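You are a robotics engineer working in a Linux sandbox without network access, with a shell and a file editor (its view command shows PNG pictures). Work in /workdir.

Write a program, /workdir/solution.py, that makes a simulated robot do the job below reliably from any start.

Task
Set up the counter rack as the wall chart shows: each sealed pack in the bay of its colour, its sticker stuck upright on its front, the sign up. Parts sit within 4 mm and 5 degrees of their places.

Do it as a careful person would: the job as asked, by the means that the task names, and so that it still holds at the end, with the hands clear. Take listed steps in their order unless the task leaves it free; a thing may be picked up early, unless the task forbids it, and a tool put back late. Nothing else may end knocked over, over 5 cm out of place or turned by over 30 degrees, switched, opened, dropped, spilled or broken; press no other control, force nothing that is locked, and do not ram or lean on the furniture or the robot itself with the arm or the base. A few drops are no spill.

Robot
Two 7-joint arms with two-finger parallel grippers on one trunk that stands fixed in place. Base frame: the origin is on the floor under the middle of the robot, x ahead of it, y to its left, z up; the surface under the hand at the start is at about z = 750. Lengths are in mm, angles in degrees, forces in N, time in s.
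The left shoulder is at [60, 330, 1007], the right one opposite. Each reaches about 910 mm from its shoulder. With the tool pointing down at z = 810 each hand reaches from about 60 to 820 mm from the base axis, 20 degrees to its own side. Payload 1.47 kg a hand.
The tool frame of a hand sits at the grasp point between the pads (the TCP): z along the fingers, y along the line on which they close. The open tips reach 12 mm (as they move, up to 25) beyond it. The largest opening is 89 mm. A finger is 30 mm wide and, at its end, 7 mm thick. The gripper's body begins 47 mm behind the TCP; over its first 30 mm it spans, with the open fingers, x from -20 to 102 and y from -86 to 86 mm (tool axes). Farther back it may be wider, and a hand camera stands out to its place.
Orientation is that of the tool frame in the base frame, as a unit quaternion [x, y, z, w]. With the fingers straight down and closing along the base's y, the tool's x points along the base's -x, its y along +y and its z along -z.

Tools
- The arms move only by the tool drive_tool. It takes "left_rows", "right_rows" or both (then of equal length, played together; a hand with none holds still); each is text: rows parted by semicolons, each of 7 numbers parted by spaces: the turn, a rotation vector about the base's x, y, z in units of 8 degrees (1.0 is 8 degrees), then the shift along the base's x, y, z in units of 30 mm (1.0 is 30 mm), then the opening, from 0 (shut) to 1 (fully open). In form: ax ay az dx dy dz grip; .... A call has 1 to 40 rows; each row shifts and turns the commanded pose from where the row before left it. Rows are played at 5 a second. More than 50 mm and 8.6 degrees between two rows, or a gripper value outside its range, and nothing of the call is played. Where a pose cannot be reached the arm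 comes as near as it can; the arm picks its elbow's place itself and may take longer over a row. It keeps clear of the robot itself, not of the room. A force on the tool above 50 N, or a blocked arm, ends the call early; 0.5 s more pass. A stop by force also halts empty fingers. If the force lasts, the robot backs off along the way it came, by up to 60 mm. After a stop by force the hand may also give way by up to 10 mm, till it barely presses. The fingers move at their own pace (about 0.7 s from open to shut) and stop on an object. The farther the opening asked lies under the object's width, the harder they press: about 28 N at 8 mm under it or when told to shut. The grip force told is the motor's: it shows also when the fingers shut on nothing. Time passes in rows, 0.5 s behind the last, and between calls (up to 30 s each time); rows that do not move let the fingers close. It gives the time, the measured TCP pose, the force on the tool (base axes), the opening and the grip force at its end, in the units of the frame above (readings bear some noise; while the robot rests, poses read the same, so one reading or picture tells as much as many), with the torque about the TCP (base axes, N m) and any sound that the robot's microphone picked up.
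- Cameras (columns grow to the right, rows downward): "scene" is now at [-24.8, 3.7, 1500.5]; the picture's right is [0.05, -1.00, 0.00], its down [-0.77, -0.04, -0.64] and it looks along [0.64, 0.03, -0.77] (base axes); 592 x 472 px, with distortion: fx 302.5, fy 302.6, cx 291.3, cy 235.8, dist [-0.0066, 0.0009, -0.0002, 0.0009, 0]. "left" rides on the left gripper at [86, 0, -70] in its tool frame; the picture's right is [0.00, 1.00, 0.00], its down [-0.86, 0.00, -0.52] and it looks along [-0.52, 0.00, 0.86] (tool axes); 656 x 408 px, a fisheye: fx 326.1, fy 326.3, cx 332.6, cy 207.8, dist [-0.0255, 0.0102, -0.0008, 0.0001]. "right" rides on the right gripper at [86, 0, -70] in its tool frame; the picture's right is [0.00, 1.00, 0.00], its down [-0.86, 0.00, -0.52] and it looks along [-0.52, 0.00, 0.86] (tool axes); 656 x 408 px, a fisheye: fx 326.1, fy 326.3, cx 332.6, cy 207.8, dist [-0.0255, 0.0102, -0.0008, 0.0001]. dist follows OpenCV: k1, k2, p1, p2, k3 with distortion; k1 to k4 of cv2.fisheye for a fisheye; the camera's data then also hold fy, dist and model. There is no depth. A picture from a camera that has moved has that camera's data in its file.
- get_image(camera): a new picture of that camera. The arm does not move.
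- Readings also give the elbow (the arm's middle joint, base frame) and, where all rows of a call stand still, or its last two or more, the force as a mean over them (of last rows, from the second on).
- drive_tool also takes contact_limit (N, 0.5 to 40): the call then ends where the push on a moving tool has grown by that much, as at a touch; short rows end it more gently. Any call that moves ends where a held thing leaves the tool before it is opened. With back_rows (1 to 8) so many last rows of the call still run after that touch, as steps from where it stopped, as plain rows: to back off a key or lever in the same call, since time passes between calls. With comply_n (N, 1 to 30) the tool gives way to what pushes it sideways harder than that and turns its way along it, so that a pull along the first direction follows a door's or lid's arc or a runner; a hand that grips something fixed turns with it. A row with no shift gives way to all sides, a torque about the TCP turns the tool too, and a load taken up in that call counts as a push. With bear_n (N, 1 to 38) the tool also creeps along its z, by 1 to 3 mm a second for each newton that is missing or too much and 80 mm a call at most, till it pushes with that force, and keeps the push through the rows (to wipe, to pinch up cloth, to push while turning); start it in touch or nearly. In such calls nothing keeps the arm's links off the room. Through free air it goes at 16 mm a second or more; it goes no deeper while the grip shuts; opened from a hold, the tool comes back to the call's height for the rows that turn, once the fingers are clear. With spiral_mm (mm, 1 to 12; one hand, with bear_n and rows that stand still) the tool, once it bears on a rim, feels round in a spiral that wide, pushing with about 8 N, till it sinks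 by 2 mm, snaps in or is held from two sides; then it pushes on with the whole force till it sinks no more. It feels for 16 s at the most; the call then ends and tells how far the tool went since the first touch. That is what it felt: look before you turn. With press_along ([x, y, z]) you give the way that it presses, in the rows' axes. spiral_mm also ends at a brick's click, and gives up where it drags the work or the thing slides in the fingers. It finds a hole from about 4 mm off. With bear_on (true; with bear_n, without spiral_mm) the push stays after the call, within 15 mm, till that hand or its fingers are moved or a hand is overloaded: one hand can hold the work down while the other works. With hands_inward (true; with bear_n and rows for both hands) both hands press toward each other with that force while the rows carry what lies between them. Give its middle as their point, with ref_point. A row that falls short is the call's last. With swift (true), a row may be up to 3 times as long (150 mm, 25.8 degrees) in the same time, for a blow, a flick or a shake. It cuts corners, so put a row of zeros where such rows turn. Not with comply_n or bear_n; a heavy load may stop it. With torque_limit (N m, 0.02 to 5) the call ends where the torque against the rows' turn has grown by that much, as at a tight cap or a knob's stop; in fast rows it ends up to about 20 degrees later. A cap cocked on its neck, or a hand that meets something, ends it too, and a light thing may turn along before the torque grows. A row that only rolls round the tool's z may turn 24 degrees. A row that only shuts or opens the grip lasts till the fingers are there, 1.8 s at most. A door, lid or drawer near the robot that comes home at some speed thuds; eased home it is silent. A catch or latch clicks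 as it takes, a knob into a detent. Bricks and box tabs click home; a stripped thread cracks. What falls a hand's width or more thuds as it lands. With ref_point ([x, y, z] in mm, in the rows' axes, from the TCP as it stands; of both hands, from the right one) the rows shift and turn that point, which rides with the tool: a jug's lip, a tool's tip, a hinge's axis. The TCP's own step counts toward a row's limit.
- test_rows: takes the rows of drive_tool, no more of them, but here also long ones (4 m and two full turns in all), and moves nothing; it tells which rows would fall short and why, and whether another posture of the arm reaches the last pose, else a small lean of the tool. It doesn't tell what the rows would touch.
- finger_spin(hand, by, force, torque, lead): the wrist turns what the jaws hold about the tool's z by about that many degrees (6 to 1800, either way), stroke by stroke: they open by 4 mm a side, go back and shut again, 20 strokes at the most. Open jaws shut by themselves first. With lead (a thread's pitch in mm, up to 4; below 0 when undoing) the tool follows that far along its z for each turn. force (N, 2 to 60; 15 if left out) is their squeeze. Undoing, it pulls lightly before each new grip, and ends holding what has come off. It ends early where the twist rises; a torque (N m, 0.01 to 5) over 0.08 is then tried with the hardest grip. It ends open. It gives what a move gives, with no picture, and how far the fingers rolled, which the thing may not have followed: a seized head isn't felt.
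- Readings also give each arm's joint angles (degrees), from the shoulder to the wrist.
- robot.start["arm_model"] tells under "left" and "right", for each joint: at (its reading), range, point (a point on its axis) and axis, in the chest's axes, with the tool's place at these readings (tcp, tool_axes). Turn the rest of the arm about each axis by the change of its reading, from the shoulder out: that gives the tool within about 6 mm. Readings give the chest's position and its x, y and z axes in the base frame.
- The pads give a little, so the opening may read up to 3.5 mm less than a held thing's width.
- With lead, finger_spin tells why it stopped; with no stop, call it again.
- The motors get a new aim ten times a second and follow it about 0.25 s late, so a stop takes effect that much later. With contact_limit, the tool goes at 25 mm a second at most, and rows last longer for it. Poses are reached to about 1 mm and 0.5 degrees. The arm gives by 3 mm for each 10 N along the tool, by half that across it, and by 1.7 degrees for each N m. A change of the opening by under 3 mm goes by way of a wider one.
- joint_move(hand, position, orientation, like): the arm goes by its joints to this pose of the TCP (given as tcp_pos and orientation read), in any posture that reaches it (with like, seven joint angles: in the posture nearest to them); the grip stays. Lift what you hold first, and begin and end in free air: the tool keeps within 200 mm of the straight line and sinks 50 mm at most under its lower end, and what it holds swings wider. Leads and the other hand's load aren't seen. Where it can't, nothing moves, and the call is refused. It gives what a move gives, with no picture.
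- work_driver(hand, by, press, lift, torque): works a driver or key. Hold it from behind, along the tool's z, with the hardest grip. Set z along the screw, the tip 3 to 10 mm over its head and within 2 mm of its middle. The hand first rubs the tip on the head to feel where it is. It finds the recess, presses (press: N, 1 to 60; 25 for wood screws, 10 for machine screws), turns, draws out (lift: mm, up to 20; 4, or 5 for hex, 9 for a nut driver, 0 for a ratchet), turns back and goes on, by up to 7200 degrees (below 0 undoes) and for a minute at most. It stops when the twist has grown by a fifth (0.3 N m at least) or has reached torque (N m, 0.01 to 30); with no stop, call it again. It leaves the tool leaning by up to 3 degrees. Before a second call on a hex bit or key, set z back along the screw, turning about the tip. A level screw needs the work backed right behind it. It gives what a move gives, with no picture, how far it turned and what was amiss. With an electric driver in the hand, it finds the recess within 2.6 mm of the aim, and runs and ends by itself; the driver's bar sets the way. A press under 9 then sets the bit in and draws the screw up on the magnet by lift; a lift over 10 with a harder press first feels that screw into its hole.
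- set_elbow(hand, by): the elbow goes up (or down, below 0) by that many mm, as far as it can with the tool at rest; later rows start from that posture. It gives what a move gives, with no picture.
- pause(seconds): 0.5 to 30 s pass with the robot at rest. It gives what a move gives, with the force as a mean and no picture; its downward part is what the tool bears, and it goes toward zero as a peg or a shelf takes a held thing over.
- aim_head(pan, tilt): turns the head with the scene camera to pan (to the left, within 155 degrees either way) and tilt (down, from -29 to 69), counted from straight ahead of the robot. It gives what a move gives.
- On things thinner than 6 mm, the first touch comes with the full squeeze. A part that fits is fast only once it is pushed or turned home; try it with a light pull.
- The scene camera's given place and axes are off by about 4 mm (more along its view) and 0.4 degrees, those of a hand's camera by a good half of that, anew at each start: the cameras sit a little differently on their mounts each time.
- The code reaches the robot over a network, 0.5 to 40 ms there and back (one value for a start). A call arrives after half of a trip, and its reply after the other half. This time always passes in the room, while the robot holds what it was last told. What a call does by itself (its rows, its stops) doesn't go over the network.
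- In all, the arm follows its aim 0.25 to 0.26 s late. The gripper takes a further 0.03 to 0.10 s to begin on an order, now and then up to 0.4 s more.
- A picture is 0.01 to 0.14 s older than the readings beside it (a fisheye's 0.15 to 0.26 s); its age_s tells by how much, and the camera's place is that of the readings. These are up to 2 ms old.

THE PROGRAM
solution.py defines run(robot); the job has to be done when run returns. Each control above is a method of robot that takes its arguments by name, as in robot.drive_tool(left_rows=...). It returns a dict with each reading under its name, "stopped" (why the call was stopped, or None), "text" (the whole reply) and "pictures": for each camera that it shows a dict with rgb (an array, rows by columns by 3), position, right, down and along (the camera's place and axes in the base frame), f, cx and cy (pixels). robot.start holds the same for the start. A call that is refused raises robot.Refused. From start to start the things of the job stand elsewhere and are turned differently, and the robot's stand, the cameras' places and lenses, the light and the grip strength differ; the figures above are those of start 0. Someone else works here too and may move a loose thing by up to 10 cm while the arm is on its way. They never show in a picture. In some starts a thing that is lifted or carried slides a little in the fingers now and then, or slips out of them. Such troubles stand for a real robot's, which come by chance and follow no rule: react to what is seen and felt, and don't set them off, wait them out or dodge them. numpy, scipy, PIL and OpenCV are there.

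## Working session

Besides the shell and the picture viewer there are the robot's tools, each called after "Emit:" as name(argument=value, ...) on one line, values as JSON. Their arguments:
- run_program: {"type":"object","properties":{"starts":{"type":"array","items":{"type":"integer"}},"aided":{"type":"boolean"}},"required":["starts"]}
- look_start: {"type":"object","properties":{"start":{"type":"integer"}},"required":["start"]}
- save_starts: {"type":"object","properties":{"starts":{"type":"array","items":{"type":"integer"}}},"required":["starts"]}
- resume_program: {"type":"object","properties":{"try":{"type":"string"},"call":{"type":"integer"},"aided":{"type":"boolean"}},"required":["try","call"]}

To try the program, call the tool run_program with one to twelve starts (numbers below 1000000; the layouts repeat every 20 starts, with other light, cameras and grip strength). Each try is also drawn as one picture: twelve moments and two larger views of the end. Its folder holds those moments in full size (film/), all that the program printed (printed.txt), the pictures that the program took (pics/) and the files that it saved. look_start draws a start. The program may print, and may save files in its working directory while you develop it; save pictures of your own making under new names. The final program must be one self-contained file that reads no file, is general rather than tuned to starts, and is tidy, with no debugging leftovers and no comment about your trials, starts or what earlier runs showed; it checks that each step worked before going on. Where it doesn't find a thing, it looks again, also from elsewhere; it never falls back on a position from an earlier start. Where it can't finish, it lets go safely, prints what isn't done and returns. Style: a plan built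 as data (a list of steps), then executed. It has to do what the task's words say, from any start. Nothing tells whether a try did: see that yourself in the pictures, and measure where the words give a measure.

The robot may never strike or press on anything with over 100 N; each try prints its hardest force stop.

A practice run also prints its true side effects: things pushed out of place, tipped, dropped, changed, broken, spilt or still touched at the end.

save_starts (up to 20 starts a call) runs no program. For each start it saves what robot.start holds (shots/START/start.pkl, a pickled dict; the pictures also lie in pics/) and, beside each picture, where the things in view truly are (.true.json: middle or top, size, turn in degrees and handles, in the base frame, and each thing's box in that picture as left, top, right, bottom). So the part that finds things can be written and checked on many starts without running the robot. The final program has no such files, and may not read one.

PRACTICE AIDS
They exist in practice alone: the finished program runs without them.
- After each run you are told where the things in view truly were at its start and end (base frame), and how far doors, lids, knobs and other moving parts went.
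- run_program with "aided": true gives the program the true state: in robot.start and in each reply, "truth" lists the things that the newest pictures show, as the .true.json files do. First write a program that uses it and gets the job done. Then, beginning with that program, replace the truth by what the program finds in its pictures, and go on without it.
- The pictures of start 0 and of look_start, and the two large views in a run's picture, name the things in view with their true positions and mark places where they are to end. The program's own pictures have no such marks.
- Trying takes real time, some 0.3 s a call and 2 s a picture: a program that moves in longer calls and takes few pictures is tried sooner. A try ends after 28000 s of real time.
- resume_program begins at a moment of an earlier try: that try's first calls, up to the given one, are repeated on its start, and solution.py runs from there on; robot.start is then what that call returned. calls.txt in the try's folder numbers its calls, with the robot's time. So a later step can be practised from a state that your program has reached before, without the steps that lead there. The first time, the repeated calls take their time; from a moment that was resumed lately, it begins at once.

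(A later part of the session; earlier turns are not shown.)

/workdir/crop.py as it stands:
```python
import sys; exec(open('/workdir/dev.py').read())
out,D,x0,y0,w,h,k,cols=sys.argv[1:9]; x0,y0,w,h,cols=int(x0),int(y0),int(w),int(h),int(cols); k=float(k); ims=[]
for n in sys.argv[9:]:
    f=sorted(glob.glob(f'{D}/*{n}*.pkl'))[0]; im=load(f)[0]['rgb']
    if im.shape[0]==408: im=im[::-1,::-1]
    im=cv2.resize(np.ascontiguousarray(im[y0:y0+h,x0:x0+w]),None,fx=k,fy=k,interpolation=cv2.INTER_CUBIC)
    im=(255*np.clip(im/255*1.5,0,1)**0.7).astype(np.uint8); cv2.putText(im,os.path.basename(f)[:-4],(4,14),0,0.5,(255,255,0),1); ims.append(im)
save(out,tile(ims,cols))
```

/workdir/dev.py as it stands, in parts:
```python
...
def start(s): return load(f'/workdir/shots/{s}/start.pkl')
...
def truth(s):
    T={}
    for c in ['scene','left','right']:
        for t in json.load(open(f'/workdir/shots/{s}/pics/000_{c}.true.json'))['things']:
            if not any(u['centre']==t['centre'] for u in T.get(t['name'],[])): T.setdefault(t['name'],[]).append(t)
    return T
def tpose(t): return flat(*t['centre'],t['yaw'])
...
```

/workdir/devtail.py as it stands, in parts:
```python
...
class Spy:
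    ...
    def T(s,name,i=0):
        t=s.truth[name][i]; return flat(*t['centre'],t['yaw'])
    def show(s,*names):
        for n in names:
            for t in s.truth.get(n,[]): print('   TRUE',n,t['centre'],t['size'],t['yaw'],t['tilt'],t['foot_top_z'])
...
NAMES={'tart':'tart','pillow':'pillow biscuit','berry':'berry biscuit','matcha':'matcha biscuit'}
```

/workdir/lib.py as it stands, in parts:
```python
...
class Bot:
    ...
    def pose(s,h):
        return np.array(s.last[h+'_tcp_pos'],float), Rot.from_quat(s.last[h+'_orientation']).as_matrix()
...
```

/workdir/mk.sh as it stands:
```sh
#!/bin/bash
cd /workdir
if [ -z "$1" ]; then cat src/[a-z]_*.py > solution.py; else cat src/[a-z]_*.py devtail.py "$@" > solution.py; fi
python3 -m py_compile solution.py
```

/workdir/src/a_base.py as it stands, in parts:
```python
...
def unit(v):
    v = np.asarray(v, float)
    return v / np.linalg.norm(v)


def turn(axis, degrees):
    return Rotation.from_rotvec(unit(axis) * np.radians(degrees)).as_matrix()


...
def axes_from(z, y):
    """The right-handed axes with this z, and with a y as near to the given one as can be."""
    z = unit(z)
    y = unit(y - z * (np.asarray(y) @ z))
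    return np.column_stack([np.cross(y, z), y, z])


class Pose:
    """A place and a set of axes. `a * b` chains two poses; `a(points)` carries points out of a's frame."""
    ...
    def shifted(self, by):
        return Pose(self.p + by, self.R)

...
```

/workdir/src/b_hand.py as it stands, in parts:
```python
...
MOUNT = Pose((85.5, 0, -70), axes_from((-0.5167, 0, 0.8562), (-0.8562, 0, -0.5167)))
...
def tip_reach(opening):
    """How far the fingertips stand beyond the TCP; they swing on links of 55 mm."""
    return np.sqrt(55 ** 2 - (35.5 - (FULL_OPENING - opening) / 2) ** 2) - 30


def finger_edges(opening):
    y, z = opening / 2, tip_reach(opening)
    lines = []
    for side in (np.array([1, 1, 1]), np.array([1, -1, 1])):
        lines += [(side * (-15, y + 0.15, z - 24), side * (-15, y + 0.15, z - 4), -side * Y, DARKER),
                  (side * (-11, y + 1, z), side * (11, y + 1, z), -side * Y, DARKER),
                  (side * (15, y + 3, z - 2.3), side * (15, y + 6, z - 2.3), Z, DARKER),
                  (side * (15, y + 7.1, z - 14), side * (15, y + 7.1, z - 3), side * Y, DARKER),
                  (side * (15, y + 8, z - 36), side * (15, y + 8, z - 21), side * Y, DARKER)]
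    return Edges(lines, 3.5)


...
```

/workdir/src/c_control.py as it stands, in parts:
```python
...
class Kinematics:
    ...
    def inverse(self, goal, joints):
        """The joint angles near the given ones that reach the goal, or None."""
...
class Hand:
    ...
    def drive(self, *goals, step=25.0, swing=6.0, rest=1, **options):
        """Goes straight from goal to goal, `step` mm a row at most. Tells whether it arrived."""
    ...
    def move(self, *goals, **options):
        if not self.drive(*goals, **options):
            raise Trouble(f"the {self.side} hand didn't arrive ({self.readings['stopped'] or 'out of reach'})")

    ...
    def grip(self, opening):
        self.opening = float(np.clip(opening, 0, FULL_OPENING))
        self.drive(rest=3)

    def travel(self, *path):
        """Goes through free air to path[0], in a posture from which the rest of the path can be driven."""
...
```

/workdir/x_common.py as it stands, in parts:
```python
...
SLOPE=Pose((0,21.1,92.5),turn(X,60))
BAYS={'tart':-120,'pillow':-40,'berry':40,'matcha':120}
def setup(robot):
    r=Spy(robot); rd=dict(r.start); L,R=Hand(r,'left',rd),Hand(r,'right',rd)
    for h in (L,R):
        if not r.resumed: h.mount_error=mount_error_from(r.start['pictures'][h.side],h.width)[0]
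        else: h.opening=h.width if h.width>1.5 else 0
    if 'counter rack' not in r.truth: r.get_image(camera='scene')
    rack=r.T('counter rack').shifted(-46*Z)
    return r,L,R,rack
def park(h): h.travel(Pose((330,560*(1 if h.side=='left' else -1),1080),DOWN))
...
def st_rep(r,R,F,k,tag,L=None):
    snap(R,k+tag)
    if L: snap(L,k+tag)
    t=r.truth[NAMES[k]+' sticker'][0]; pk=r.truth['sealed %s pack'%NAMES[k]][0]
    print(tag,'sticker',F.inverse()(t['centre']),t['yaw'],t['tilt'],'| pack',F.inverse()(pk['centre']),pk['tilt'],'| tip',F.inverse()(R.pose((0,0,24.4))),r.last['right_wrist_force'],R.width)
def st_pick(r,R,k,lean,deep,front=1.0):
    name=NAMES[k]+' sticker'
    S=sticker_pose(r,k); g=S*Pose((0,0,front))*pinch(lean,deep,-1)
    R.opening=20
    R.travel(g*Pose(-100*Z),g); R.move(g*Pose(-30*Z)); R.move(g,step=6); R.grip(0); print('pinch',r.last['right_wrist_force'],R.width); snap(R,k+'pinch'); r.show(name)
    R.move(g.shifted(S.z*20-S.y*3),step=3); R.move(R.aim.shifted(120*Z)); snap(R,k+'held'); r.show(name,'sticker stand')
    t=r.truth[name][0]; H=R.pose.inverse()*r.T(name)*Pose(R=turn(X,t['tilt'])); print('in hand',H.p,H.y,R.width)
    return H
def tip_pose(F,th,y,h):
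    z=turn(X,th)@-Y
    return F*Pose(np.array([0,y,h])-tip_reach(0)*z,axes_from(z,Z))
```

View /workdir/runs/012_start2/film.png

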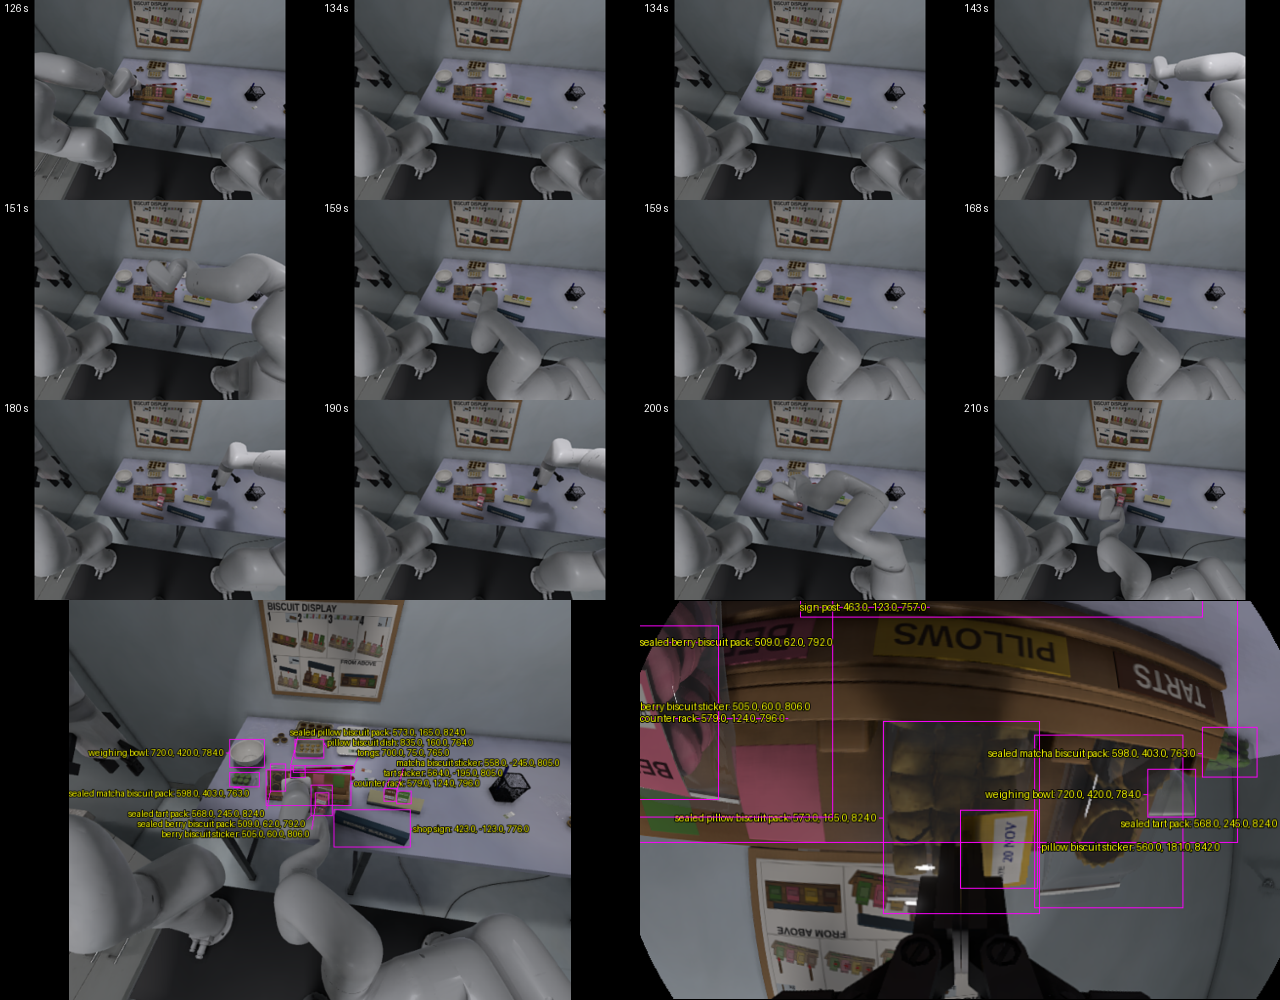

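```bash
cd /workdir; ./py - <<'E'
s=open('src/b_hand.py').read()
new='''
# ---------------------------------------------------------------- solids and the room between them

class Box:
    def __init__(self, pose, low, high):
        self.pose = pose * Pose(np.add(low, high) / 2)
        self.half = np.abs(np.subtract(high, low)) / 2

    def carried(self, pose):
        return Box(pose * self.pose, -self.half, self.half)

    def distance(self, points):
        """How far points lie outside (above 0) or inside (below 0)."""
        beyond = np.abs((points - self.pose.p) @ self.pose.R) - self.half
        return np.linalg.norm(np.maximum(beyond, 0), axis=-1) + np.minimum(beyond.max(-1), 0)

    def skin(self, spacing):
        """Points all over its faces."""
        steps = [np.linspace(-h, h, int(np.ceil(2 * h / spacing)) + 1) for h in self.half]
        points = np.stack(np.meshgrid(*steps), -1).reshape(-1, 3)
        return self.pose(points[(np.abs(points) > self.half - 1e-6).any(1)])


def rod(start, end, width, depth):
    """A box from start to end; its width lies as near to x as can be."""
    length = np.linalg.norm(np.subtract(end, start))
    return Box(Pose(start, axes_from(np.subtract(end, start), X)), (-depth / 2, -width / 2, 0), (depth / 2, width / 2, length))


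def room(points, solids):
    """The least distance from the points to the solids."""
    return min((solid.distance(points).min() for solid in solids), default=np.inf)

'''
s=new+s
s=s.replace('''def finger_edges(''','''def finger_solids(opening):
    y, z = opening / 2, tip_reach(opening)
    return [Box(Pose(), (-15, side * y, z - back), (15, side * (y + thick), z - short))
            for side in (1, -1) for short, back, thick in ((0, 11, 7), (11, 42, 12))]


def body_solids(opening):
    """All of the hand but the fingers: knuckles, palm, camera and wrist."""
    y, z = opening / 2, tip_reach(opening)
    wide, back = np.interp(opening, (0, 64, 89), (55, 74, 82)), np.interp(opening, (0, 64, 89), (42, 56, 67))
    knuckles = [rod((0, side * (y + 10), z - 40), (0, side * wide, 3 - back), 18, 17) for side in (1, -1)]
    return knuckles + [Box(Pose(), (-9, -wide, -back - 10), (9, wide, -back)), Box(Pose(), (-24, -49, -150), (32, 49, -47)),
                       Box(Pose(), (-55, -20, -120), (-24, 20, -80)), Box(MOUNT, (-13, -13, -22), (13, 13, 6)),
                       rod((32, 0, -122), (80, 0, -88), 12, 12), Box(Pose(), (-42, -45, -260), (42, 45, -150))]


def skin_of(solids, spacing):
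    return np.vstack([solid.skin(spacing) for solid in solids])


def finger_edges(''')
open('src/b_hand.py','w').write(s)
E
cat > tmp/t.py <<'E'
exec(open('/workdir/dev.py').read())
exec(open('/workdir/x_common.py').read())
I=Pose()
def env(k):
    # in slope frame
    S=SLOPE; E=[Box(S,(-164,-100,-8),(164,0,0)),Box(S,(-164,-95,0),(164,-72,33.5))]
    for u in (-160,-80,0,80,160): E.append(Box(S,(u-9,-86,0),(u+9,-62,30)))
    for kk,u in BAYS.items():
        if kk!=k: E.append(Box(S,(u-28,-86,0),(u+28,28,26)))
    E.append(Box(I,(-600,-600,-50),(600,600,26)))
    return E
fin=skin_of(finger_solids(0),5); bod=skin_of(body_solids(0),12)
def press(F,al,be,ro,at=(-3,-16.5)):
    a=unit([-np.tan(np.radians(al)),-np.tan(np.radians(be)),1]); R=axes_from(-a,Y)@turn(Z,ro)
    c=np.array([[x,y,24.4] for x in(-15,15) for y in (-7,7)])@R.T
    w=np.exp(-(c[:,2]-c[:,2].min())/1.0); low=(c*w[:,None]).sum(0)/w.sum(); low[2]=c[:,2].min()
    return F*Pose(np.array([*at,0])-low,R)
for th in (45,55):
  for k in ['tart','berry']:
    F=SLOPE*Pose((BAYS[k],-27.8,26)); E=env(k); G=tip_pose(F,th,11,8)
    Rs=[b.carried(G) for b in finger_solids(8)+body_solids(8)]
    out=[]
    for al in range(0,66,10):
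        for be in range(0,46,10):
            for ro in range(0,360,15):
                P=press(F,al,be,ro); f,b=P(fin),P(bod)
                out.append((min(room(b,Rs),room(b,E)*1.5),room(b,Rs),room(f,Rs),room(b,E),room(f,E),al,be,ro,*(F.R.T@P.x)))
    out.sort(reverse=True); print(th,k); print(np.array(out[:10]))
E
./py tmp/t.py
```

```text
45 tart
[[ 15.2   15.2   -0.57  10.17  13.29  30.    20.   135.     0.51   0.67   0.54]
 [ 14.79  14.79  -3.01  11.26  15.22  50.    20.    90.    -0.17   0.97   0.15]
 [ 14.24  14.24  -2.69  12.71  10.77  60.    10.    90.    -0.08   1.     0.04]
 [ 13.36  13.36   5.28  11.7   11.77  60.    10.   150.     0.39   0.5    0.77]
 [ 13.35  16.69   5.68   8.9   10.81  40.    20.   150.     0.58   0.48   0.66]
 [ 13.11  17.47   4.37   8.74   6.42  60.     0.    90.    -0.     1.    -0.  ]
 [ 12.89  12.89   5.52  17.31  11.71  50.    10.   150.     0.51   0.5    0.7 ]
 [ 12.85  12.85  10.21  11.7   10.18  60.     0.   165.     0.48   0.26   0.84]
 [ 12.67  12.67   0.79  13.31  16.15  60.    10.   135.     0.3    0.7    0.64]
 [ 12.36  14.06  10.34   8.24  10.33  50.    10.   165.     0.6    0.26   0.76]]
45 berry
[[ 15.2   15.2   -0.57  10.17  13.29  30.    20.   135.     0.51   0.67   0.54]
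 [ 13.36  13.36   5.28  11.7   11.77  60.    10.   150.     0.39   0.5    0.77]
 [ 13.35  16.69   5.68   8.9   10.81  40.    20.   150.     0.58   0.48   0.66]
 [ 12.89  12.89   5.52  17.31  11.71  50.    10.   150.     0.51   0.5    0.7 ]
 [ 12.85  12.85  10.21  11.7   10.18  60.     0.   165.     0.48   0.26   0.84]
 [ 12.36  14.06  10.34   8.24  10.33  50.    10.   165.     0.6    0.26   0.76]
 [ 12.19  13.02   1.08   8.13  13.6   40.    20.   135.     0.42   0.68   0.6 ]
 [ 11.55  11.55   1.34  10.57  13.45  30.    20.   150.     0.67   0.48   0.56]
 [ 11.49  11.49   5.02  18.64  11.66  40.    10.   150.     0.62   0.5    0.61]
 [ 10.23  10.23  10.03  14.74  10.7   50.     0.   165.     0.62   0.26   0.74]]
55 tart
[[ 13.35  13.85   3.72   8.9   10.81  40.    20.   150.     0.58   0.48   0.66]
 [ 11.5   11.5    8.18  11.7   10.18  60.     0.   165.     0.48   0.26   0.84]
 [ 11.24  12.06  -3.09   7.49  12.22  60.    20.    90.    -0.16   0.98   0.09]
 [ 11.21  11.21   8.03   8.24  10.33  50.    10.   165.     0.6    0.26   0.76]
 [ 11.09  11.09  -3.08   9.07  15.12  60.    20.   105.    -0.02   0.95   0.31]
 [ 10.57  10.57  -3.3   12.71  10.77  60.    10.    90.    -0.08   1.     0.04]
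 [ 10.03  10.07   6.2    6.68  12.12  60.     0.     0.    -0.5    0.    -0.87]
 [ 10.03  10.07   6.2    6.68  12.12  60.     0.   180.     0.5    0.     0.87]
 [  9.98   9.98   3.19   8.74   6.42  60.     0.    90.    -0.     1.    -0.  ]
 [  9.9   14.21   8.96   6.6    9.54  60.    10.   165.     0.46   0.26   0.85]]
55 berry
[[ 13.35  13.85   3.72   8.9   10.81  40.    20.   150.     0.58   0.48   0.66]
 [ 11.5   11.5    8.18  11.7   10.18  60.     0.   165.     0.48   0.26   0.84]
 [ 11.21  11.21   8.03   8.24  10.33  50.    10.   165.     0.6    0.26   0.76]
 [ 10.03  10.07   6.2    6.68  12.12  60.     0.   180.     0.5    0.     0.87]
 [  9.9   14.21   8.96   6.6    9.54  60.    10.   165.     0.46   0.26   0.85]
 [  9.34   9.34   1.7    6.54  15.47  60.     0.   195.     0.48  -0.26   0.84]
 [  8.44  11.26   4.31   5.63  10.41  50.    20.   150.     0.47   0.49   0.74]
 [  8.03   8.03   2.3   11.7   11.77  60.    10.   150.     0.39   0.5    0.77]
 [  7.65   7.65   4.55   6.07  16.4   50.    10.   180.     0.64   0.     0.77]
 [  7.53   8.12   4.55   5.02  14.32  40.    20.   165.     0.7    0.25   0.67]]
```

```bash
cd /workdir; cat > tmp/t.py <<'E'
exec(open('/workdir/dev.py').read())
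exec(open('/workdir/x_common.py').read())
rng=np.random.default_rng(0)
def elbow(K,q):
    turns = Rotation.from_rotvec(K.axes * (q - K.home)[:, None], degrees=True).as_matrix(); R,p=np.eye(3),np.zeros(3); P=[]
    for step,point in zip(turns,K.points):
        P.append(R@point+p); R,p=R@step,P[-1]-R@step@point
    return P[3],P[4]
for s in [2,1,14,12,18]:
    st=start(s); K=Kinematics(st,'right'); rack=tpose(truth(s)['counter rack'][0]).shifted(-46*Z)
    for k in BAYS:
      F=rack*SLOPE*Pose((BAYS[k],-27.8,26))
      for flip in (0,180):
        path=[tip_pose(F,th,y,h)*Pose(R=turn(Z,flip)) for th,y,h in [(70,0,34),(78,10,10),(86,12,4),(95,13,0)]]
        res=[]
        for i in range(40):
            q=K.inverse(path[0],np.array([rng.uniform(-100,120),rng.uniform(-70,70),rng.uniform(-120,120),110,rng.uniform(-150,150),rng.uniform(-60,60),rng.uniform(-150,150)]))
            qs=[q]
            for g in path[1:]:
                if qs[-1] is not None: qs.append(K.inverse(g,qs[-1]))
            if qs[-1] is None: continue
            qs=np.array(qs); m=np.minimum(qs-K.limits[:,0],K.limits[:,1]-qs).min()
            e,w=elbow(K,qs[-1])
            if m>15 and e[2]>1000: res.append((abs(qs[-1]-qs[0]).max(),m,qs[0],qs[-1],e,w))
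        res.sort(key=lambda r:r[0])
        np.set_printoptions(precision=0)
        print(s,k,flip,*([round(res[0][0]),round(res[0][1]),*res[0][2:]] if res else [None]))
E
./py tmp/t.py
```

```text
2 tart 0 123 21 [ 96.  62. -57.  81.  19.  35. 143.] [ 91.  62. -48.  82. -46.  27.  20.] [  93.  -55. 1116.] [331. 165. 981.]
2 tart 180 124 16 [-84. -60. 125.  81.  16.  35. -35.] [ -90.  -61.  134.   82.  -48.   28. -159.] [  96.  -57. 1119.] [332. 166. 982.]
2 pillow 0 107 41 [-73. -61. 114. 100.  38.  28. 125.] [-76. -65. 115. 103. -36.   9.  19.] [  38.  -53. 1112.] [333.  84. 979.]
2 pillow 180 130 37 [ 79.  36. -31. 101. -33.  27.  -8.] [  81.   44.  -32.   98.  -83.   33. -138.] [ 125. -103. 1188.] [ 344.  100. 1003.]
2 berry 0 109 44 [115.  64. -74. 114.  61.  27. 104.] [111.  71. -71. 121.  -5.  -6.  -6.] [   3.  -49. 1088.] [322.   1. 950.]
2 berry 180 91 31 [-73. -46. 117. 118.  25.  14. -53.] [ -71.  -66.  105.  116.  -53.   -3. -144.] [  19.  -54. 1112.] [344.  15. 997.]
2 matcha 0 87 38 [-72. -39. 115. 131.  30.   5. 116.] [-68. -78.  97. 131. -40. -22.  29.] [   1.  -44. 1063.] [344. -70. 991.]
2 matcha 180 86 29 [-72. -37. 115. 131.  25.   5. -60.] [ -68.  -79.   96.  130.  -45.  -22. -146.] [   1.  -43. 1057.] [346. -66. 996.]
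1 tart 0 106 30 [-63. -54. 114. 110.  26.  25. 136.] [-67. -58. 116. 109. -49.  15.  30.] [   3.  -71. 1143.] [274.  93. 992.]
1 tart 180 143 21 [ -85.  -86.   81.   66. -109.  -65.  119.] [ -74.  -86.   99.   71. -153.  -36.  -24.] [  32.  -34. 1019.] [264. 227. 986.]
1 pillow 0 101 46 [-54. -58. 106. 123.  52.  23. 113.] [-57. -69. 105. 128. -22.  -3.  11.] [ -49.  -69. 1101.] [269.   3. 971.]
1 pillow 180 131 33 [-69. -31. 119. 126. -22.  14. -13.] [-53. -83. 110. 122.  68.   5. 118.] [ -77.  -66. 1023.] [232.  41. 896.]
1 berry 0 111 39 [-50. -60. 101. 134.  72.  22.  92.] [-56. -67. 109. 142.  11. -17. -19.] [ -52.  -71. 1103.] [256. -75. 935.]
1 berry 180 118 41 [-62. -26. 104. 139. -34.   7.  -9.] [-65. -57. 126. 135.  62. -23. 109.] [ -12.  -73. 1139.] [234. -28. 892.]
1 matcha 0 120 36 [ 48.  15.   9. 134.  97. -33.  36.] [ 78.  35. -23. 145.  53. -53. -84.] [ 124. -132. 1220.] [236. -92. 889.]
1 matcha 180 84 31 [101.   0. -67. 143. -86.  19.  21.] [ 120.   50.  -78.  134. -144.   11.  -63.] [ -10. -103. 1186.] [ 294.  -47. 1019.]
14 tart 0 112 38 [123.  67. -78. 118.  57.  32. 116.] [120.  69. -73. 124. -11.   4.   4.] [ -36.  -63. 1097.] [277.  19. 962.]
14 tart 180 101 28 [-61. -51. 110. 121.  29.  21. -46.] [ -64.  -60.  109.  120.  -49.    9. -147.] [  -9.  -73. 1141.] [293.  30. 994.]
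14 pillow 0 96 43 [-54. -50. 104. 134.  47.  16. 114.] [-57. -70. 101. 138. -29.  -8.  19.] [ -48.  -69. 1100.] [282. -57. 979.]
14 pillow 180 94 22 [-55. -47. 105. 135.  39.  13. -60.] [ -57.  -69.  100.  137.  -37.   -8. -153.] [ -46.  -68. 1102.] [286. -53. 988.]
14 berry 0 83 33 [-90. -23. 142. 125. 125. -25.  18.] [-71. -51. 128. 145.  55. -31. -65.] [  19.  -82. 1167.] [240. -95. 895.]
14 berry 180 79 34 [125.  21. -91. 146. -52.   6.   3.] [ 119.   56.  -80.  132. -131.    4.  -71.] [ -15.  -88. 1164.] [ 302.  -42. 1022.]
14 matcha 0 92 20 [103.  13. -55. 145.  96. -21.  43.] [114.  66. -72. 161.   4. -38. -15.] [  -7.  -60. 1114.] [ 254. -217.  939.]
14 matcha 180 129 26 [ -68.   62.  101.  153. -109.   73.   11.] [ -44.   10.   77.  153. -132.   53. -118.] [ 142. -338. 1293.] [ 293. -181. 1018.]
12 tart 0 97 41 [ 84.  53. -53.  95.  23.  20. 125.] [ 85.  64. -62.  94. -54.   3.  28.] [ 131.  -61. 1112.] [449.  27. 990.]
12 tart 180 97 21 [-95. -55. 125.  95.  27.  21. -57.] [ -95.  -65.  117.   95.  -50.    2. -154.] [ 129.  -59. 1108.] [447.  25. 987.]
12 pillow 0 83 43 [ 82.  44. -52. 110.  22.  10. 118.] [ 90.  75. -78. 107. -51. -16.  35.] [ 109.  -44. 1072.] [452. -48. 997.]
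12 pillow 180 84 24 [-96. -46. 127. 109.  28.  11. -66.] [ -89.  -74.  103.  108.  -46.  -16. -151.] [ 108.  -44. 1075.] [449. -52. 991.]
12 berry 0 88 36 [-100.  -37.  129.  120.   34.    3.  100.] [-91. -77. 102. 121. -27. -29.  11.] [ 115.  -43. 1061.] [ 440. -140.  971.]
12 berry 180 84 18 [-102.  -36.  131.  121.   25.    2.  -73.] [ -90.  -82.   97.  120.  -35.  -31. -157.] [ 113.  -39. 1040.] [ 446. -136.  984.]
12 matcha 0 93 27 [-114.  -27.  137.  129.   23.   -5.   99.] [-96. -80. 101. 129. -22. -42.   5.] [ 144.  -48. 1050.] [ 436. -222.  964.]
12 matcha 180 114 31 [ -6.  20.  23. 120. -87.  16.   4.] [  27.   24.   -6.  119. -144.   32. -110.] [ 213. -258. 1252.] [ 463. -172. 1022.]
18 tart 0 119 28 [ 82.  63. -53.  74.  21.  34. 135.] [ 78.  65. -48.  76. -45.  20.  16.] [ 156.  -64. 1099.] [431. 116. 976.]
18 tart 180 129 20 [ 69.  53. -32.  74. -13.  32. -26.] [  68.   58.  -30.   74.  -68.   30. -155.] [ 187.  -87. 1122.] [436. 120. 987.]
18 pillow 0 100 36 [ 85.  53. -53.  95.  21.  21. 129.] [ 85.  63. -60.  93. -55.   7.  29.] [ 128.  -63. 1119.] [438.  42. 991.]
18 pillow 180 100 21 [ 87.  55. -55.  94.  25.  22. -54.] [  86.   64.  -61.   94.  -51.    6. -154.] [ 125.  -60. 1114.] [437.  41. 988.]
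18 berry 0 89 46 [ 90.  50. -58. 108.  38.  15. 109.] [ 93.  72. -74. 110. -37. -13.  19.] [  98.  -45. 1083.] [433. -43. 980.]
18 berry 180 103 38 [-105.  -37.  137.  110.  -13.   11.  -33.] [-97. -65. 135.  96.  86. -19.  70.] [ 130.  -55. 1098.] [392.  54. 892.]
18 matcha 0 97 54 [ 24.  39.  24.  93. 107. -41.   5.] [ 64.  48. -26. 115.  51. -38. -93.] [ 189. -116. 1168.] [390. -47. 888.]
18 matcha 180 81 43 [ 56.  25. -32. 118. -51.   8. -10.] [  79.   47.  -56.  107. -132.   11.  -90.] [ 147. -109. 1186.] [ 455.  -51. 1026.]
```

```bash
cd /workdir; cat > x8.py <<'E'
def lay_path(F,th,s,hh_end):
    l=44/3; out=[]
    for mid,low in [(th-2*t,th-3*t) for t in np.linspace(0,th/3,4)]+[(m,0) for m in (th/6,0)]:
        m,lo=np.radians([mid,low]); y=-22+l*(np.cos(m)+np.cos(lo)); h=l*(np.sin(m)+np.sin(lo))
        out.append(tip_pose(F,th,y+s*np.cos(np.radians(th)),max(h,hh_end)+s*np.sin(np.radians(th))))
    return out
def trial(r,R,rack,k,bay,th,deep,front,bear,dwell,w=8,dy=0):
    print('=====',k,'th',th,'deep',deep,'front',front,'bear',bear,'dwell',dwell)
    H=st_pick(r,R,k,30,deep,front)
    F=rack*SLOPE*Pose((BAYS[bay],-28.8+1+dy,26))
    s=H.p[2]+22-24.4-29.33; print('stick-out',s)
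    P=lay_path(F,th,s,1.5)
    R.travel(P[0].shifted(F.z*50+40*Z),P[0],P[-1].shifted(20*F.y)); R.move(P[0].shifted(8*F.z))
    R.move(*P[:4],step=2.5,rest=dwell)
    if bear:
        R.move(*P[4:],step=2); R.drive(rest=8,bear_n=bear); st_rep(r,R,F,k,'bear'); R.aim=R.pose
        R.move(R.aim*Pose(-2*Z))
    else:
        R.move(R.aim.shifted(-1.5*F.z),rest=dwell); st_rep(r,R,F,k,'laid')
    R.grip(w); st_rep(r,R,F,k,'open')
    R.move(R.aim.shifted(7*F.y+1*F.z),step=3); st_rep(r,R,F,k,'back1')
    R.move(R.aim.shifted(12*F.y),step=3); st_rep(r,R,F,k,'back2')
    R.move(R.aim.shifted(60*F.z)); st_rep(r,R,F,k,'away'); r.show('counter rack')
    R.move(R.aim.shifted(40*F.z+40*Z))
def run(robot):
    r,L,R,rack=setup(robot); r.verbose=False
    park(L)
    r.get_image(camera='scene')
    trial(r,R,rack,'berry','berry',55,7,3.5,0,5)
    trial(r,R,rack,'pillow','pillow',55,7,3.5,2,5)
    trial(r,R,rack,'tart','tart',55,5,3.5,3,1)
E
./mk.sh x_common.py x8.py
```

```text
(no output)
```

Emit:
resume_program(try="006_start2", call=80, aided=true)

```text
start 2: the program ran to its end; ended at 247 s after 93 calls; force stops 0; side effects: none; picture: runs/013_start2/film.png
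truly, at the start (base frame, mm): counter rack middle [576.0, 125.0, 796.0], turned -88.0 degrees; sealed tart pack middle [516.0, 441.0, 763.0], turned -179.0 degrees; tart sticker middle [563.0, -195.0, 805.0], turned -97.0 degrees; sealed pillow biscuit pack middle [454.0, 294.0, 763.0], turned -180.0 degrees; pillow biscuit sticker middle [551.0, -294.0, 805.0], turned -97.0 degrees; sealed berry biscuit pack middle [424.0, 449.0, 763.0], turned 171.0 degrees; berry biscuit sticker middle [569.0, -145.0, 805.0], turned -97.0 degrees; sealed matcha biscuit pack middle [598.0, 403.0, 763.0], turned 178.0 degrees; matcha biscuit sticker middle [557.0, -244.0, 805.0], turned -97.0 degrees; sign post middle [385.0, 109.0, 757.0], turned -142.0 degrees; sign post middle [476.0, 121.0, 757.0], turned -134.0 degrees; shop sign middle [423.0, -123.0, 776.0], turned -104.0 degrees; sticker stand middle [560.0, -220.0, 780.0], turned -97.0 degrees; mix label middle [685.0, -130.0, 750.0], turned -78.0 degrees; tart label middle [735.0, -115.0, 750.0], turned -98.0 degrees; tongs middle [700.0, 75.0, 765.0], turned -84.0 degrees
truly, at the end (base frame, mm): counter rack middle [576.0, 125.0, 796.0], turned -88.0 degrees; sealed tart pack middle [567.0, 246.0, 824.0], turned -88.0 degrees; sealed pillow biscuit pack middle [570.0, 166.0, 824.0], turned -88.0 degrees; sealed berry biscuit pack middle [574.0, 85.0, 824.0], turned -88.0 degrees; berry biscuit sticker middle [600.0, -234.0, 759.0], turned -35.0 degrees; sealed matcha biscuit pack middle [598.0, 403.0, 763.0], turned 178.0 degrees; sign post middle [385.0, 109.0, 757.0], turned -142.0 degrees; sign post middle [476.0, 121.0, 757.0], turned -134.0 degrees; shop sign middle [423.0, -123.0, 776.0], turned -104.0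 degrees
 0.6 15.3  6.6] -88.0 78 | pack [ -0.1  -1.  -13.2] 60 | tip [ 0.3 30.8 10.7] [0.4, -0.2, 0.2] 8.3
away sticker [ 0.6 12.4 69.7] -88.0 68 | pack [ -0.1  -1.  -13.2] 60 | tip [ 0.  28.6 70.2] [-0.9, -0.4, -0.3] 8.3
   TRUE counter rack [576.0, 125.0, 796.0] [328.0, 118.0, 92.0] -88.0 0 [750.0, 842.0]
===== pillow th 55 deep 7 front 3.5 bear 2 dwell 5
pinch [-1.8, -0.3, 1.0] 1.3
   TRUE pillow biscuit sticker [548.0, -294.0, 806.0] [40.0, 44.0, 0.0] -97.0 60 [786.0, 826.0]
   TRUE pillow biscuit sticker [537.0, -292.0, 933.0] [40.0, 44.0, 0.0] -97.0 89 [910.0, 955.0]
   TRUE sticker stand [553.0, -219.0, 780.0] [204.0, 56.0, 59.0] -100.0 0 [750.0, 809.0]
in hand [-0.9  0.2 40.1] [-0. -0. -1.] 0.9
stick-out 8.369684980191344
bear sticker [-3.  -3.4 11. ] -88.0 88 | pack [ -1.2  -1.1 -13. ] 60 | tip [-1.7 13.  13.1] [-3.0, -0.5, 1.9] 2.2
open sticker [ 2.1 -1.6  9.9] -80.0 89 | pack [ -1.2  -1.1 -13. ] 60 | tip [ 0.  15.6 13.2] [-0.9, -0.3, 0.5] 8.1
back1 sticker [ 1.2  5.1 10.3] -79.0 90 | pack [ -1.2  -1.1 -13. ] 60 | tip [-0.4 22.3 14.3] [-0.6, -1.2, 0.3] 8.1
back2 sticker [ 1.4 17.6 10.6] -79.0 90 | pack [ -1.2  -1.1 -13. ] 60 | tip [-0.6 34.8 14.5] [-0.2, 0.4, -0.2] 8.1
away sticker [ 5.4 15.4 76.5] -79.0 75 | pack [ -1.2  -1.1 -13. ] 60 | tip [ 0.2 34.3 75.2] [0.2, 0.6, -0.8] 8.1
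   TRUE counter rack [576.0, 125.0, 796.0] [328.0, 118.0, 92.0] -88.0 0 [750.0, 842.0]
===== tart th 55 deep 5 front 3.5 bear 3 dwell 1
pinch [-0.6, -0.1, -0.3] 0.1
   TRUE tart sticker [507.0, -193.0, 759.0] [40.0, 44.0, 0.0] -120.0 19 [750.0, 769.0]
   TRUE tart sticker [507.0, -193.0, 759.0] [40.0, 44.0, 0.0] -120.0 19 [750.0, 769.0]
   TRUE sticker stand [553.0, -219.0, 780.0] [204.0, 56.0, 59.0] -100.0 0 [750.0, 809.0]
in hand [  5.6  35.  213.1] [ 0.3 -0.9 -0.3] 0.1
stick-out 181.3646891270689
bear sticker [435.4 -95.1  19.9] -120.0 19 | pack [ -1.2  -1.2 -12.8] 60 | tip [  0.  105.5 139.9] [0.3, -0.6, 0.5] 0.1
open sticker [435.4 -95.1  19.9] -120.0 19 | pack [ -1.2  -1.2 -12.8] 60 | tip [ -0.  106.  141.5] [-0.5, -0.3, 1.1] 7.9
back1 sticker [435.4 -95.1  19.9] -120.0 19 | pack [ -1.2  -1.2 -12.8] 60 | tip [  1.  113.1 143.2] [0.0, -0.3, -0.3] 7.9
back2 sticker [435.4 -95.1  19.9] -120.0 19 | pack [ -1.2  -1.2 -12.8] 60 | tip [  0.1 124.4 143.1] [-0.1, 0.4, -0.5] 7.9
away sticker [435.4 -95.1  19.9] -120.0 19 | pack [ -1.2  -1.2 -12.8] 60 | tip [ -0.2 121.9 201.9] [0.3, -0.6, 0.4] 7.9
   TRUE counter rack [576.0, 125.0, 796.0] [328.0, 118.0, 92.0] -88.0 0 [750.0, 842.0]
```

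```bash
cd /workdir; head -12 runs/013_start2/printed.txt; ls runs/013_start2/*.pkl | tr '\n' ' '; ./py crop.py tmp/a.png runs/013_start2 200 40 260 220 1.5 4 berrypinch berrylaid berryopen berryaway pillowpinch pillowheld pillowbear pillowopen
```

```text
===== berry th 55 deep 7 front 3.5 bear 0 dwell 5
pinch [0.3, -0.1, 1.1] 0.2
   TRUE berry biscuit sticker [565.0, -145.0, 808.0] [40.0, 44.0, 0.0] -97.0 51 [789.0, 827.0]
   TRUE berry biscuit sticker [556.0, -141.0, 932.0] [40.0, 44.0, 0.0] -97.0 90 [910.0, 954.0]
   TRUE sticker stand [560.0, -220.0, 780.0] [204.0, 56.0, 59.0] -97.0 0 [750.0, 809.0]
in hand [-1.1 -0.4 40.6] [-0. -0. -1.] 0.2
stick-out 8.871353581016272
laid sticker [-1.7 -2.   4.6] -88.0 73 | pack [ -0.1  -1.  -13.2] 60 | tip [-1.1 12.3 10.4] [0.1, -0.6, 0.6] 0.2
open sticker [-1.8 -3.   6.4] -88.0 77 | pack [ -0.1  -1.  -13.2] 60 | tip [-1.1 12.3 10.4] [-0.4, -0.3, 1.1] 8.3
back1 sticker [-0.7  3.7  6.8] -88.0 79 | pack [ -0.1  -1.  -13.2] 60 | tip [-0.4 18.5 11.4] [0.8, -0.2, -0.1] 8.3
back2 sticker [ 0.6 15.3  6.6] -88.0 78 | pack [ -0.1  -1.  -13.2] 60 | tip [ 0.3 30.8 10.7] [0.4, -0.2, 0.2] 8.3
away sticker [ 0.6 12.4 69.7] -88.0 68 | pack [ -0.1  -1.  -13.2] 60 | tip [ 0.  28.6 70.2] [-0.9, -0.4, -0.3] 8.3
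runs/013_start2/002.pkl runs/013_start2/008_berrypinch.pkl runs/013_start2/012_berryheld.pkl runs/013_start2/018_berrylaid.pkl runs/013_start2/021_berryopen.pkl runs/013_start2/024_berryback1.pkl runs/013_start2/027_berryback2.pkl runs/013_start2/030_berryaway.pkl runs/013_start2/037_pillowpinch.pkl runs/013_start2/041_pillowheld.pkl runs/013_start2/048_pillowbear.pkl runs/013_start2/052_pillowopen.pkl runs/013_start2/055_pillowback1.pkl runs/013_start2/058_pillowback2.pkl runs/013_start2/061_pillowaway.pkl runs/013_start2/068_tartpinch.pkl runs/013_start2/072_tartheld.pkl runs/013_start2/079_tartbear.pkl runs/013_start2/083_tartopen.pkl runs/013_start2/086_tartback1.pkl runs/013_start2/089_tartback2.pkl runs/013_start2/092_tartaway.pkl 
```

View /workdir/tmp/a.png

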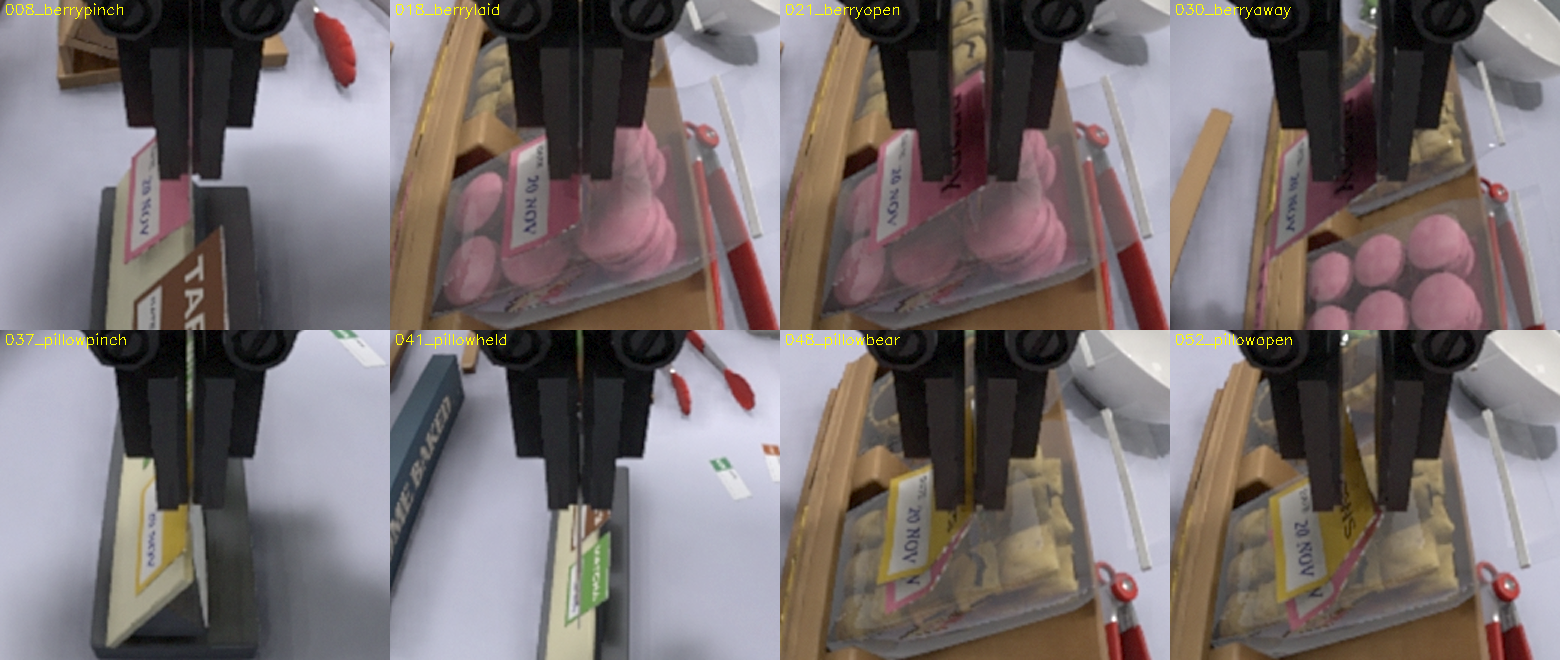

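```bash
cd /workdir; sed -n '1,6p' x8.py > x9.py; cat >> x9.py <<'E'
def trial(r,R,rack,k,bay,th,deep,front):
    print('=====',k,'th',th,'deep',deep,'front',front)
    H=st_pick(r,R,k,30,deep,front)
    F=rack*SLOPE*Pose((BAYS[bay],-28.8+1,26))
    s=H.p[2]+22-24.4-29.33; print('stick-out',s)
    P=lay_path(F,th,s,0)
    R.travel(P[0].shifted(F.z*50+40*Z),P[0],P[-1].shifted(20*F.y)); R.move(P[0].shifted(8*F.z))
    R.move(*P[:4],step=2.5)
    for hh in (3,1.5,0,-1,-2):
        g=P[-1].shifted(F.z*hh)
        R.move(g,step=2,rest=4); st_rep(r,R,F,k,'hh%g'%hh)
        p0=F.inverse()(r.T('sealed %s pack'%NAMES[k]).p)[1]
        R.move(g.shifted(F.z*max(0,1.5-hh)),g.shifted(5*F.y+F.z*max(0,1.5-hh)),step=2); st_rep(r,R,F,k,'  tug')
        p1=F.inverse()(r.T('sealed %s pack'%NAMES[k]).p)[1]
        R.move(g.shifted(F.z*max(0,1.5-hh)),step=2)
        if p1-p0>2: print('BONDED'); break
    R.grip(8); st_rep(r,R,F,k,'open')
    R.move(R.aim.shifted(7*F.y+1*F.z),step=3); st_rep(r,R,F,k,'back1')
    R.move(R.aim.shifted(12*F.y),step=3); st_rep(r,R,F,k,'back2')
    R.move(R.aim.shifted(60*F.z)); st_rep(r,R,F,k,'away'); r.show('counter rack')
    R.move(R.aim.shifted(40*F.z+40*Z))
    return abs(F.inverse()(r.T(NAMES[k]+' sticker').p)[2])<10
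def run(robot):
    r,L,R,rack=setup(robot); r.verbose=False
    park(L)
    r.get_image(camera='scene')
    trial(r,R,rack,'berry','berry',55,7,3.5) and trial(r,R,rack,'pillow','pillow',55,7,3.5) and trial(r,R,rack,'tart','tart',55,7,3.5)
E
./mk.sh x_common.py x9.py
```

```text
(no output)
```

Emit:
resume_program(try="006_start2", call=80, aided=true)

```text
start 2: the program ran to its end; ended at 174 s after 35 calls; force stops 0; side effects: none; picture: runs/014_start2/film.png
truly, at the start (base frame, mm): counter rack middle [576.0, 125.0, 796.0], turned -88.0 degrees; sealed tart pack middle [516.0, 441.0, 763.0], turned -179.0 degrees; tart sticker middle [563.0, -195.0, 805.0], turned -97.0 degrees; sealed pillow biscuit pack middle [454.0, 294.0, 763.0], turned -180.0 degrees; pillow biscuit sticker middle [551.0, -294.0, 805.0], turned -97.0 degrees; sealed berry biscuit pack middle [424.0, 449.0, 763.0], turned 171.0 degrees; berry biscuit sticker middle [569.0, -145.0, 805.0], turned -97.0 degrees; sealed matcha biscuit pack middle [598.0, 403.0, 763.0], turned 178.0 degrees; matcha biscuit sticker middle [557.0, -244.0, 805.0], turned -97.0 degrees; sign post middle [385.0, 109.0, 757.0], turned -142.0 degrees; sign post middle [476.0, 121.0, 757.0], turned -134.0 degrees; shop sign middle [423.0, -123.0, 776.0], turned -104.0 degrees; sticker stand middle [560.0, -220.0, 780.0], turned -97.0 degrees; mix label middle [685.0, -130.0, 750.0], turned -78.0 degrees; tart label middle [735.0, -115.0, 750.0], turned -98.0 degrees; tongs middle [700.0, 75.0, 765.0], turned -84.0 degrees
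truly, at the end (base frame, mm): counter rack middle [576.0, 125.0, 796.0], turned -88.0 degrees; sealed tart pack middle [567.0, 246.0, 824.0], turned -88.0 degrees; tart sticker middle [563.0, -195.0, 805.0], turned -97.0 degrees; sealed pillow biscuit pack middle [570.0, 166.0, 824.0], turned -88.0 degrees; pillow biscuit sticker middle [551.0, -294.0, 805.0], turned -97.0 degrees; sealed berry biscuit pack middle [494.0, 87.0, 921.0], turned -86.0 degrees; berry biscuit sticker middle [478.0, 84.0, 941.0], turned -86.0 degrees; sealed matcha biscuit pack middle [598.0, 403.0, 763.0], turned 178.0 degrees; matcha biscuit sticker middle [557.0, -244.0, 805.0], turned -97.0 degrees; sign post middle [385.0, 109.0, 757.0], turned -142.0 degrees; sign post middle [476.0, 121.0, 757.0], turned -134.0 degrees; shop sign middle [423.0, -123.0, 776.0], turned -104.0 degrees; tongs middle [700.0, 75.0, 765.0], turned -84.0 degrees; mix label middle [685.0, -130.0, 750.0], turned -78.0 degrees; backing paper middle [685.0, -130.0, 750.0], turned -78.0 degrees; sticker stand middle [560.0, -220.0, 780.0], turned -97.0 degrees
===== berry th 55 deep 7 front 3.5
pinch [-1.2, -0.8, 0.2] 0.6
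   TRUE berry biscuit sticker [564.0, -145.0, 808.0] [40.0, 44.0, 0.0] -97.0 47 [790.0, 826.0]
   TRUE berry biscuit sticker [556.0, -142.0, 932.0] [40.0, 44.0, 0.0] -97.0 90 [910.0, 954.0]
   TRUE sticker stand [560.0, -220.0, 780.0] [204.0, 56.0, 59.0] -97.0 0 [750.0, 809.0]
in hand [-0.4 -0.3 40.7] [ 0. -0. -1.] 0.6
stick-out 8.971162267141288
hh3 sticker [-1.7 -0.7  4.3] -88.0 71 | pack [ -0.1  -0.5 -14. ] 60 | tip [-1.8 13.3 10.3] [-0.8, 0.6, -0.1] 0.6
  tug sticker [-1.6  2.9  4. ] -88.0 70 | pack [ -0.    4.  -13.8] 60 | tip [-1.7 17.3  9.9] [-0.1, 0.1, -0.2] 0.6
BONDED
open sticker [-0.7 -1.2  5.2] -88.0 72 | pack [  0.9  -0.5 -14. ] 60 | tip [-0.4 13.1 10.2] [0.5, 0.3, 1.0] 7.7
back1 sticker [-1.7  3.2  7.6] -89.0 80 | pack [ -0.1   2.1 -12.5] 57 | tip [-0.7 18.1 10.9] [0.1, 0.5, -0.1] 7.7
back2 sticker [-1.5 14.7  9.7] -90.0 75 | pack [  0.   11.4 -10.6] 49 | tip [-0.4 29.8 11.1] [0.3, 0.1, -0.7] 7.7
away sticker [-3.4 16.4 70.7] -83.0 80 | pack [-6.8  6.3 46.2] 29 | tip [-0.6 30.6 71.3] [0.0, -0.3, -0.6] 7.7
   TRUE counter rack [576.0, 125.0, 796.0] [328.0, 118.0, 92.0] -88.0 0 [750.0, 842.0]
```

```bash
cd /workdir; grep -v TRUE $(ls -d runs/0* | tail -1)/printed.txt | head -42
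```

```text
===== berry th 55 deep 7 front 3.5
pinch [-1.2, -0.8, 0.2] 0.6
in hand [-0.4 -0.3 40.7] [ 0. -0. -1.] 0.6
stick-out 8.971162267141288
hh3 sticker [-1.7 -0.7  4.3] -88.0 71 | pack [ -0.1  -0.5 -14. ] 60 | tip [-1.8 13.3 10.3] [-0.8, 0.6, -0.1] 0.6
  tug sticker [-1.6  2.9  4. ] -88.0 70 | pack [ -0.    4.  -13.8] 60 | tip [-1.7 17.3  9.9] [-0.1, 0.1, -0.2] 0.6
BONDED
open sticker [-0.7 -1.2  5.2] -88.0 72 | pack [  0.9  -0.5 -14. ] 60 | tip [-0.4 13.1 10.2] [0.5, 0.3, 1.0] 7.7
back1 sticker [-1.7  3.2  7.6] -89.0 80 | pack [ -0.1   2.1 -12.5] 57 | tip [-0.7 18.1 10.9] [0.1, 0.5, -0.1] 7.7
back2 sticker [-1.5 14.7  9.7] -90.0 75 | pack [  0.   11.4 -10.6] 49 | tip [-0.4 29.8 11.1] [0.3, 0.1, -0.7] 7.7
away sticker [-3.4 16.4 70.7] -83.0 80 | pack [-6.8  6.3 46.2] 29 | tip [-0.6 30.6 71.3] [0.0, -0.3, -0.6] 7.7
```

```bash
cd /workdir; sed -n '1,6p' x8.py > x9.py; cat >> x9.py <<'E'
def trial(r,R,rack,k,bay,th,deep,front,bear=3,w=10,fold=8):
    print('=====',k,'th',th,'deep',deep,'front',front,'fold',fold)
    H=st_pick(r,R,k,30,deep,front)
    F=rack*SLOPE*Pose((BAYS[bay],-28.8+1,26))
    s=H.p[2]+22-24.4-29.33; print('stick-out',s)
    P=lay_path(F,th,s,1.5)
    R.travel(P[0].shifted(F.z*50+40*Z),P[0],P[-1].shifted(20*F.y)); R.move(P[0].shifted(8*F.z))
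    R.move(*P,step=2.5)
    R.drive(rest=10,bear_n=bear); st_rep(r,R,F,k,'bear'); R.aim=R.pose
    R.opening=w; g=R.aim*Pose((0,-w/2*np.sign(R.aim.y@F.y),0))
    R.move(g,step=5,rest=3); st_rep(r,R,F,k,'open')
    R.move(g.shifted(-fold*F.y),step=2); st_rep(r,R,F,k,'fold')
    R.move(R.aim.shifted(6*F.z),step=2); st_rep(r,R,F,k,'up6')
    R.move(R.aim.shifted(8*F.z),step=2); st_rep(r,R,F,k,'up14')
    R.move(R.aim.shifted(50*F.z)); st_rep(r,R,F,k,'away'); r.show('counter rack')
    R.move(R.aim.shifted(40*F.z+40*Z))
    return abs(F.inverse()(r.T(NAMES[k]+' sticker').p)[2])<10
def run(robot):
    r,L,R,rack=setup(robot); r.verbose=False
    park(L)
    r.get_image(camera='scene')
    trial(r,R,rack,'berry','berry',55,7,3.5) and trial(r,R,rack,'pillow','pillow',55,6,3.5) and trial(r,R,rack,'tart','tart',60,7,3.5)
E
./mk.sh x_common.py x9.py
```

```text
(no output)
```

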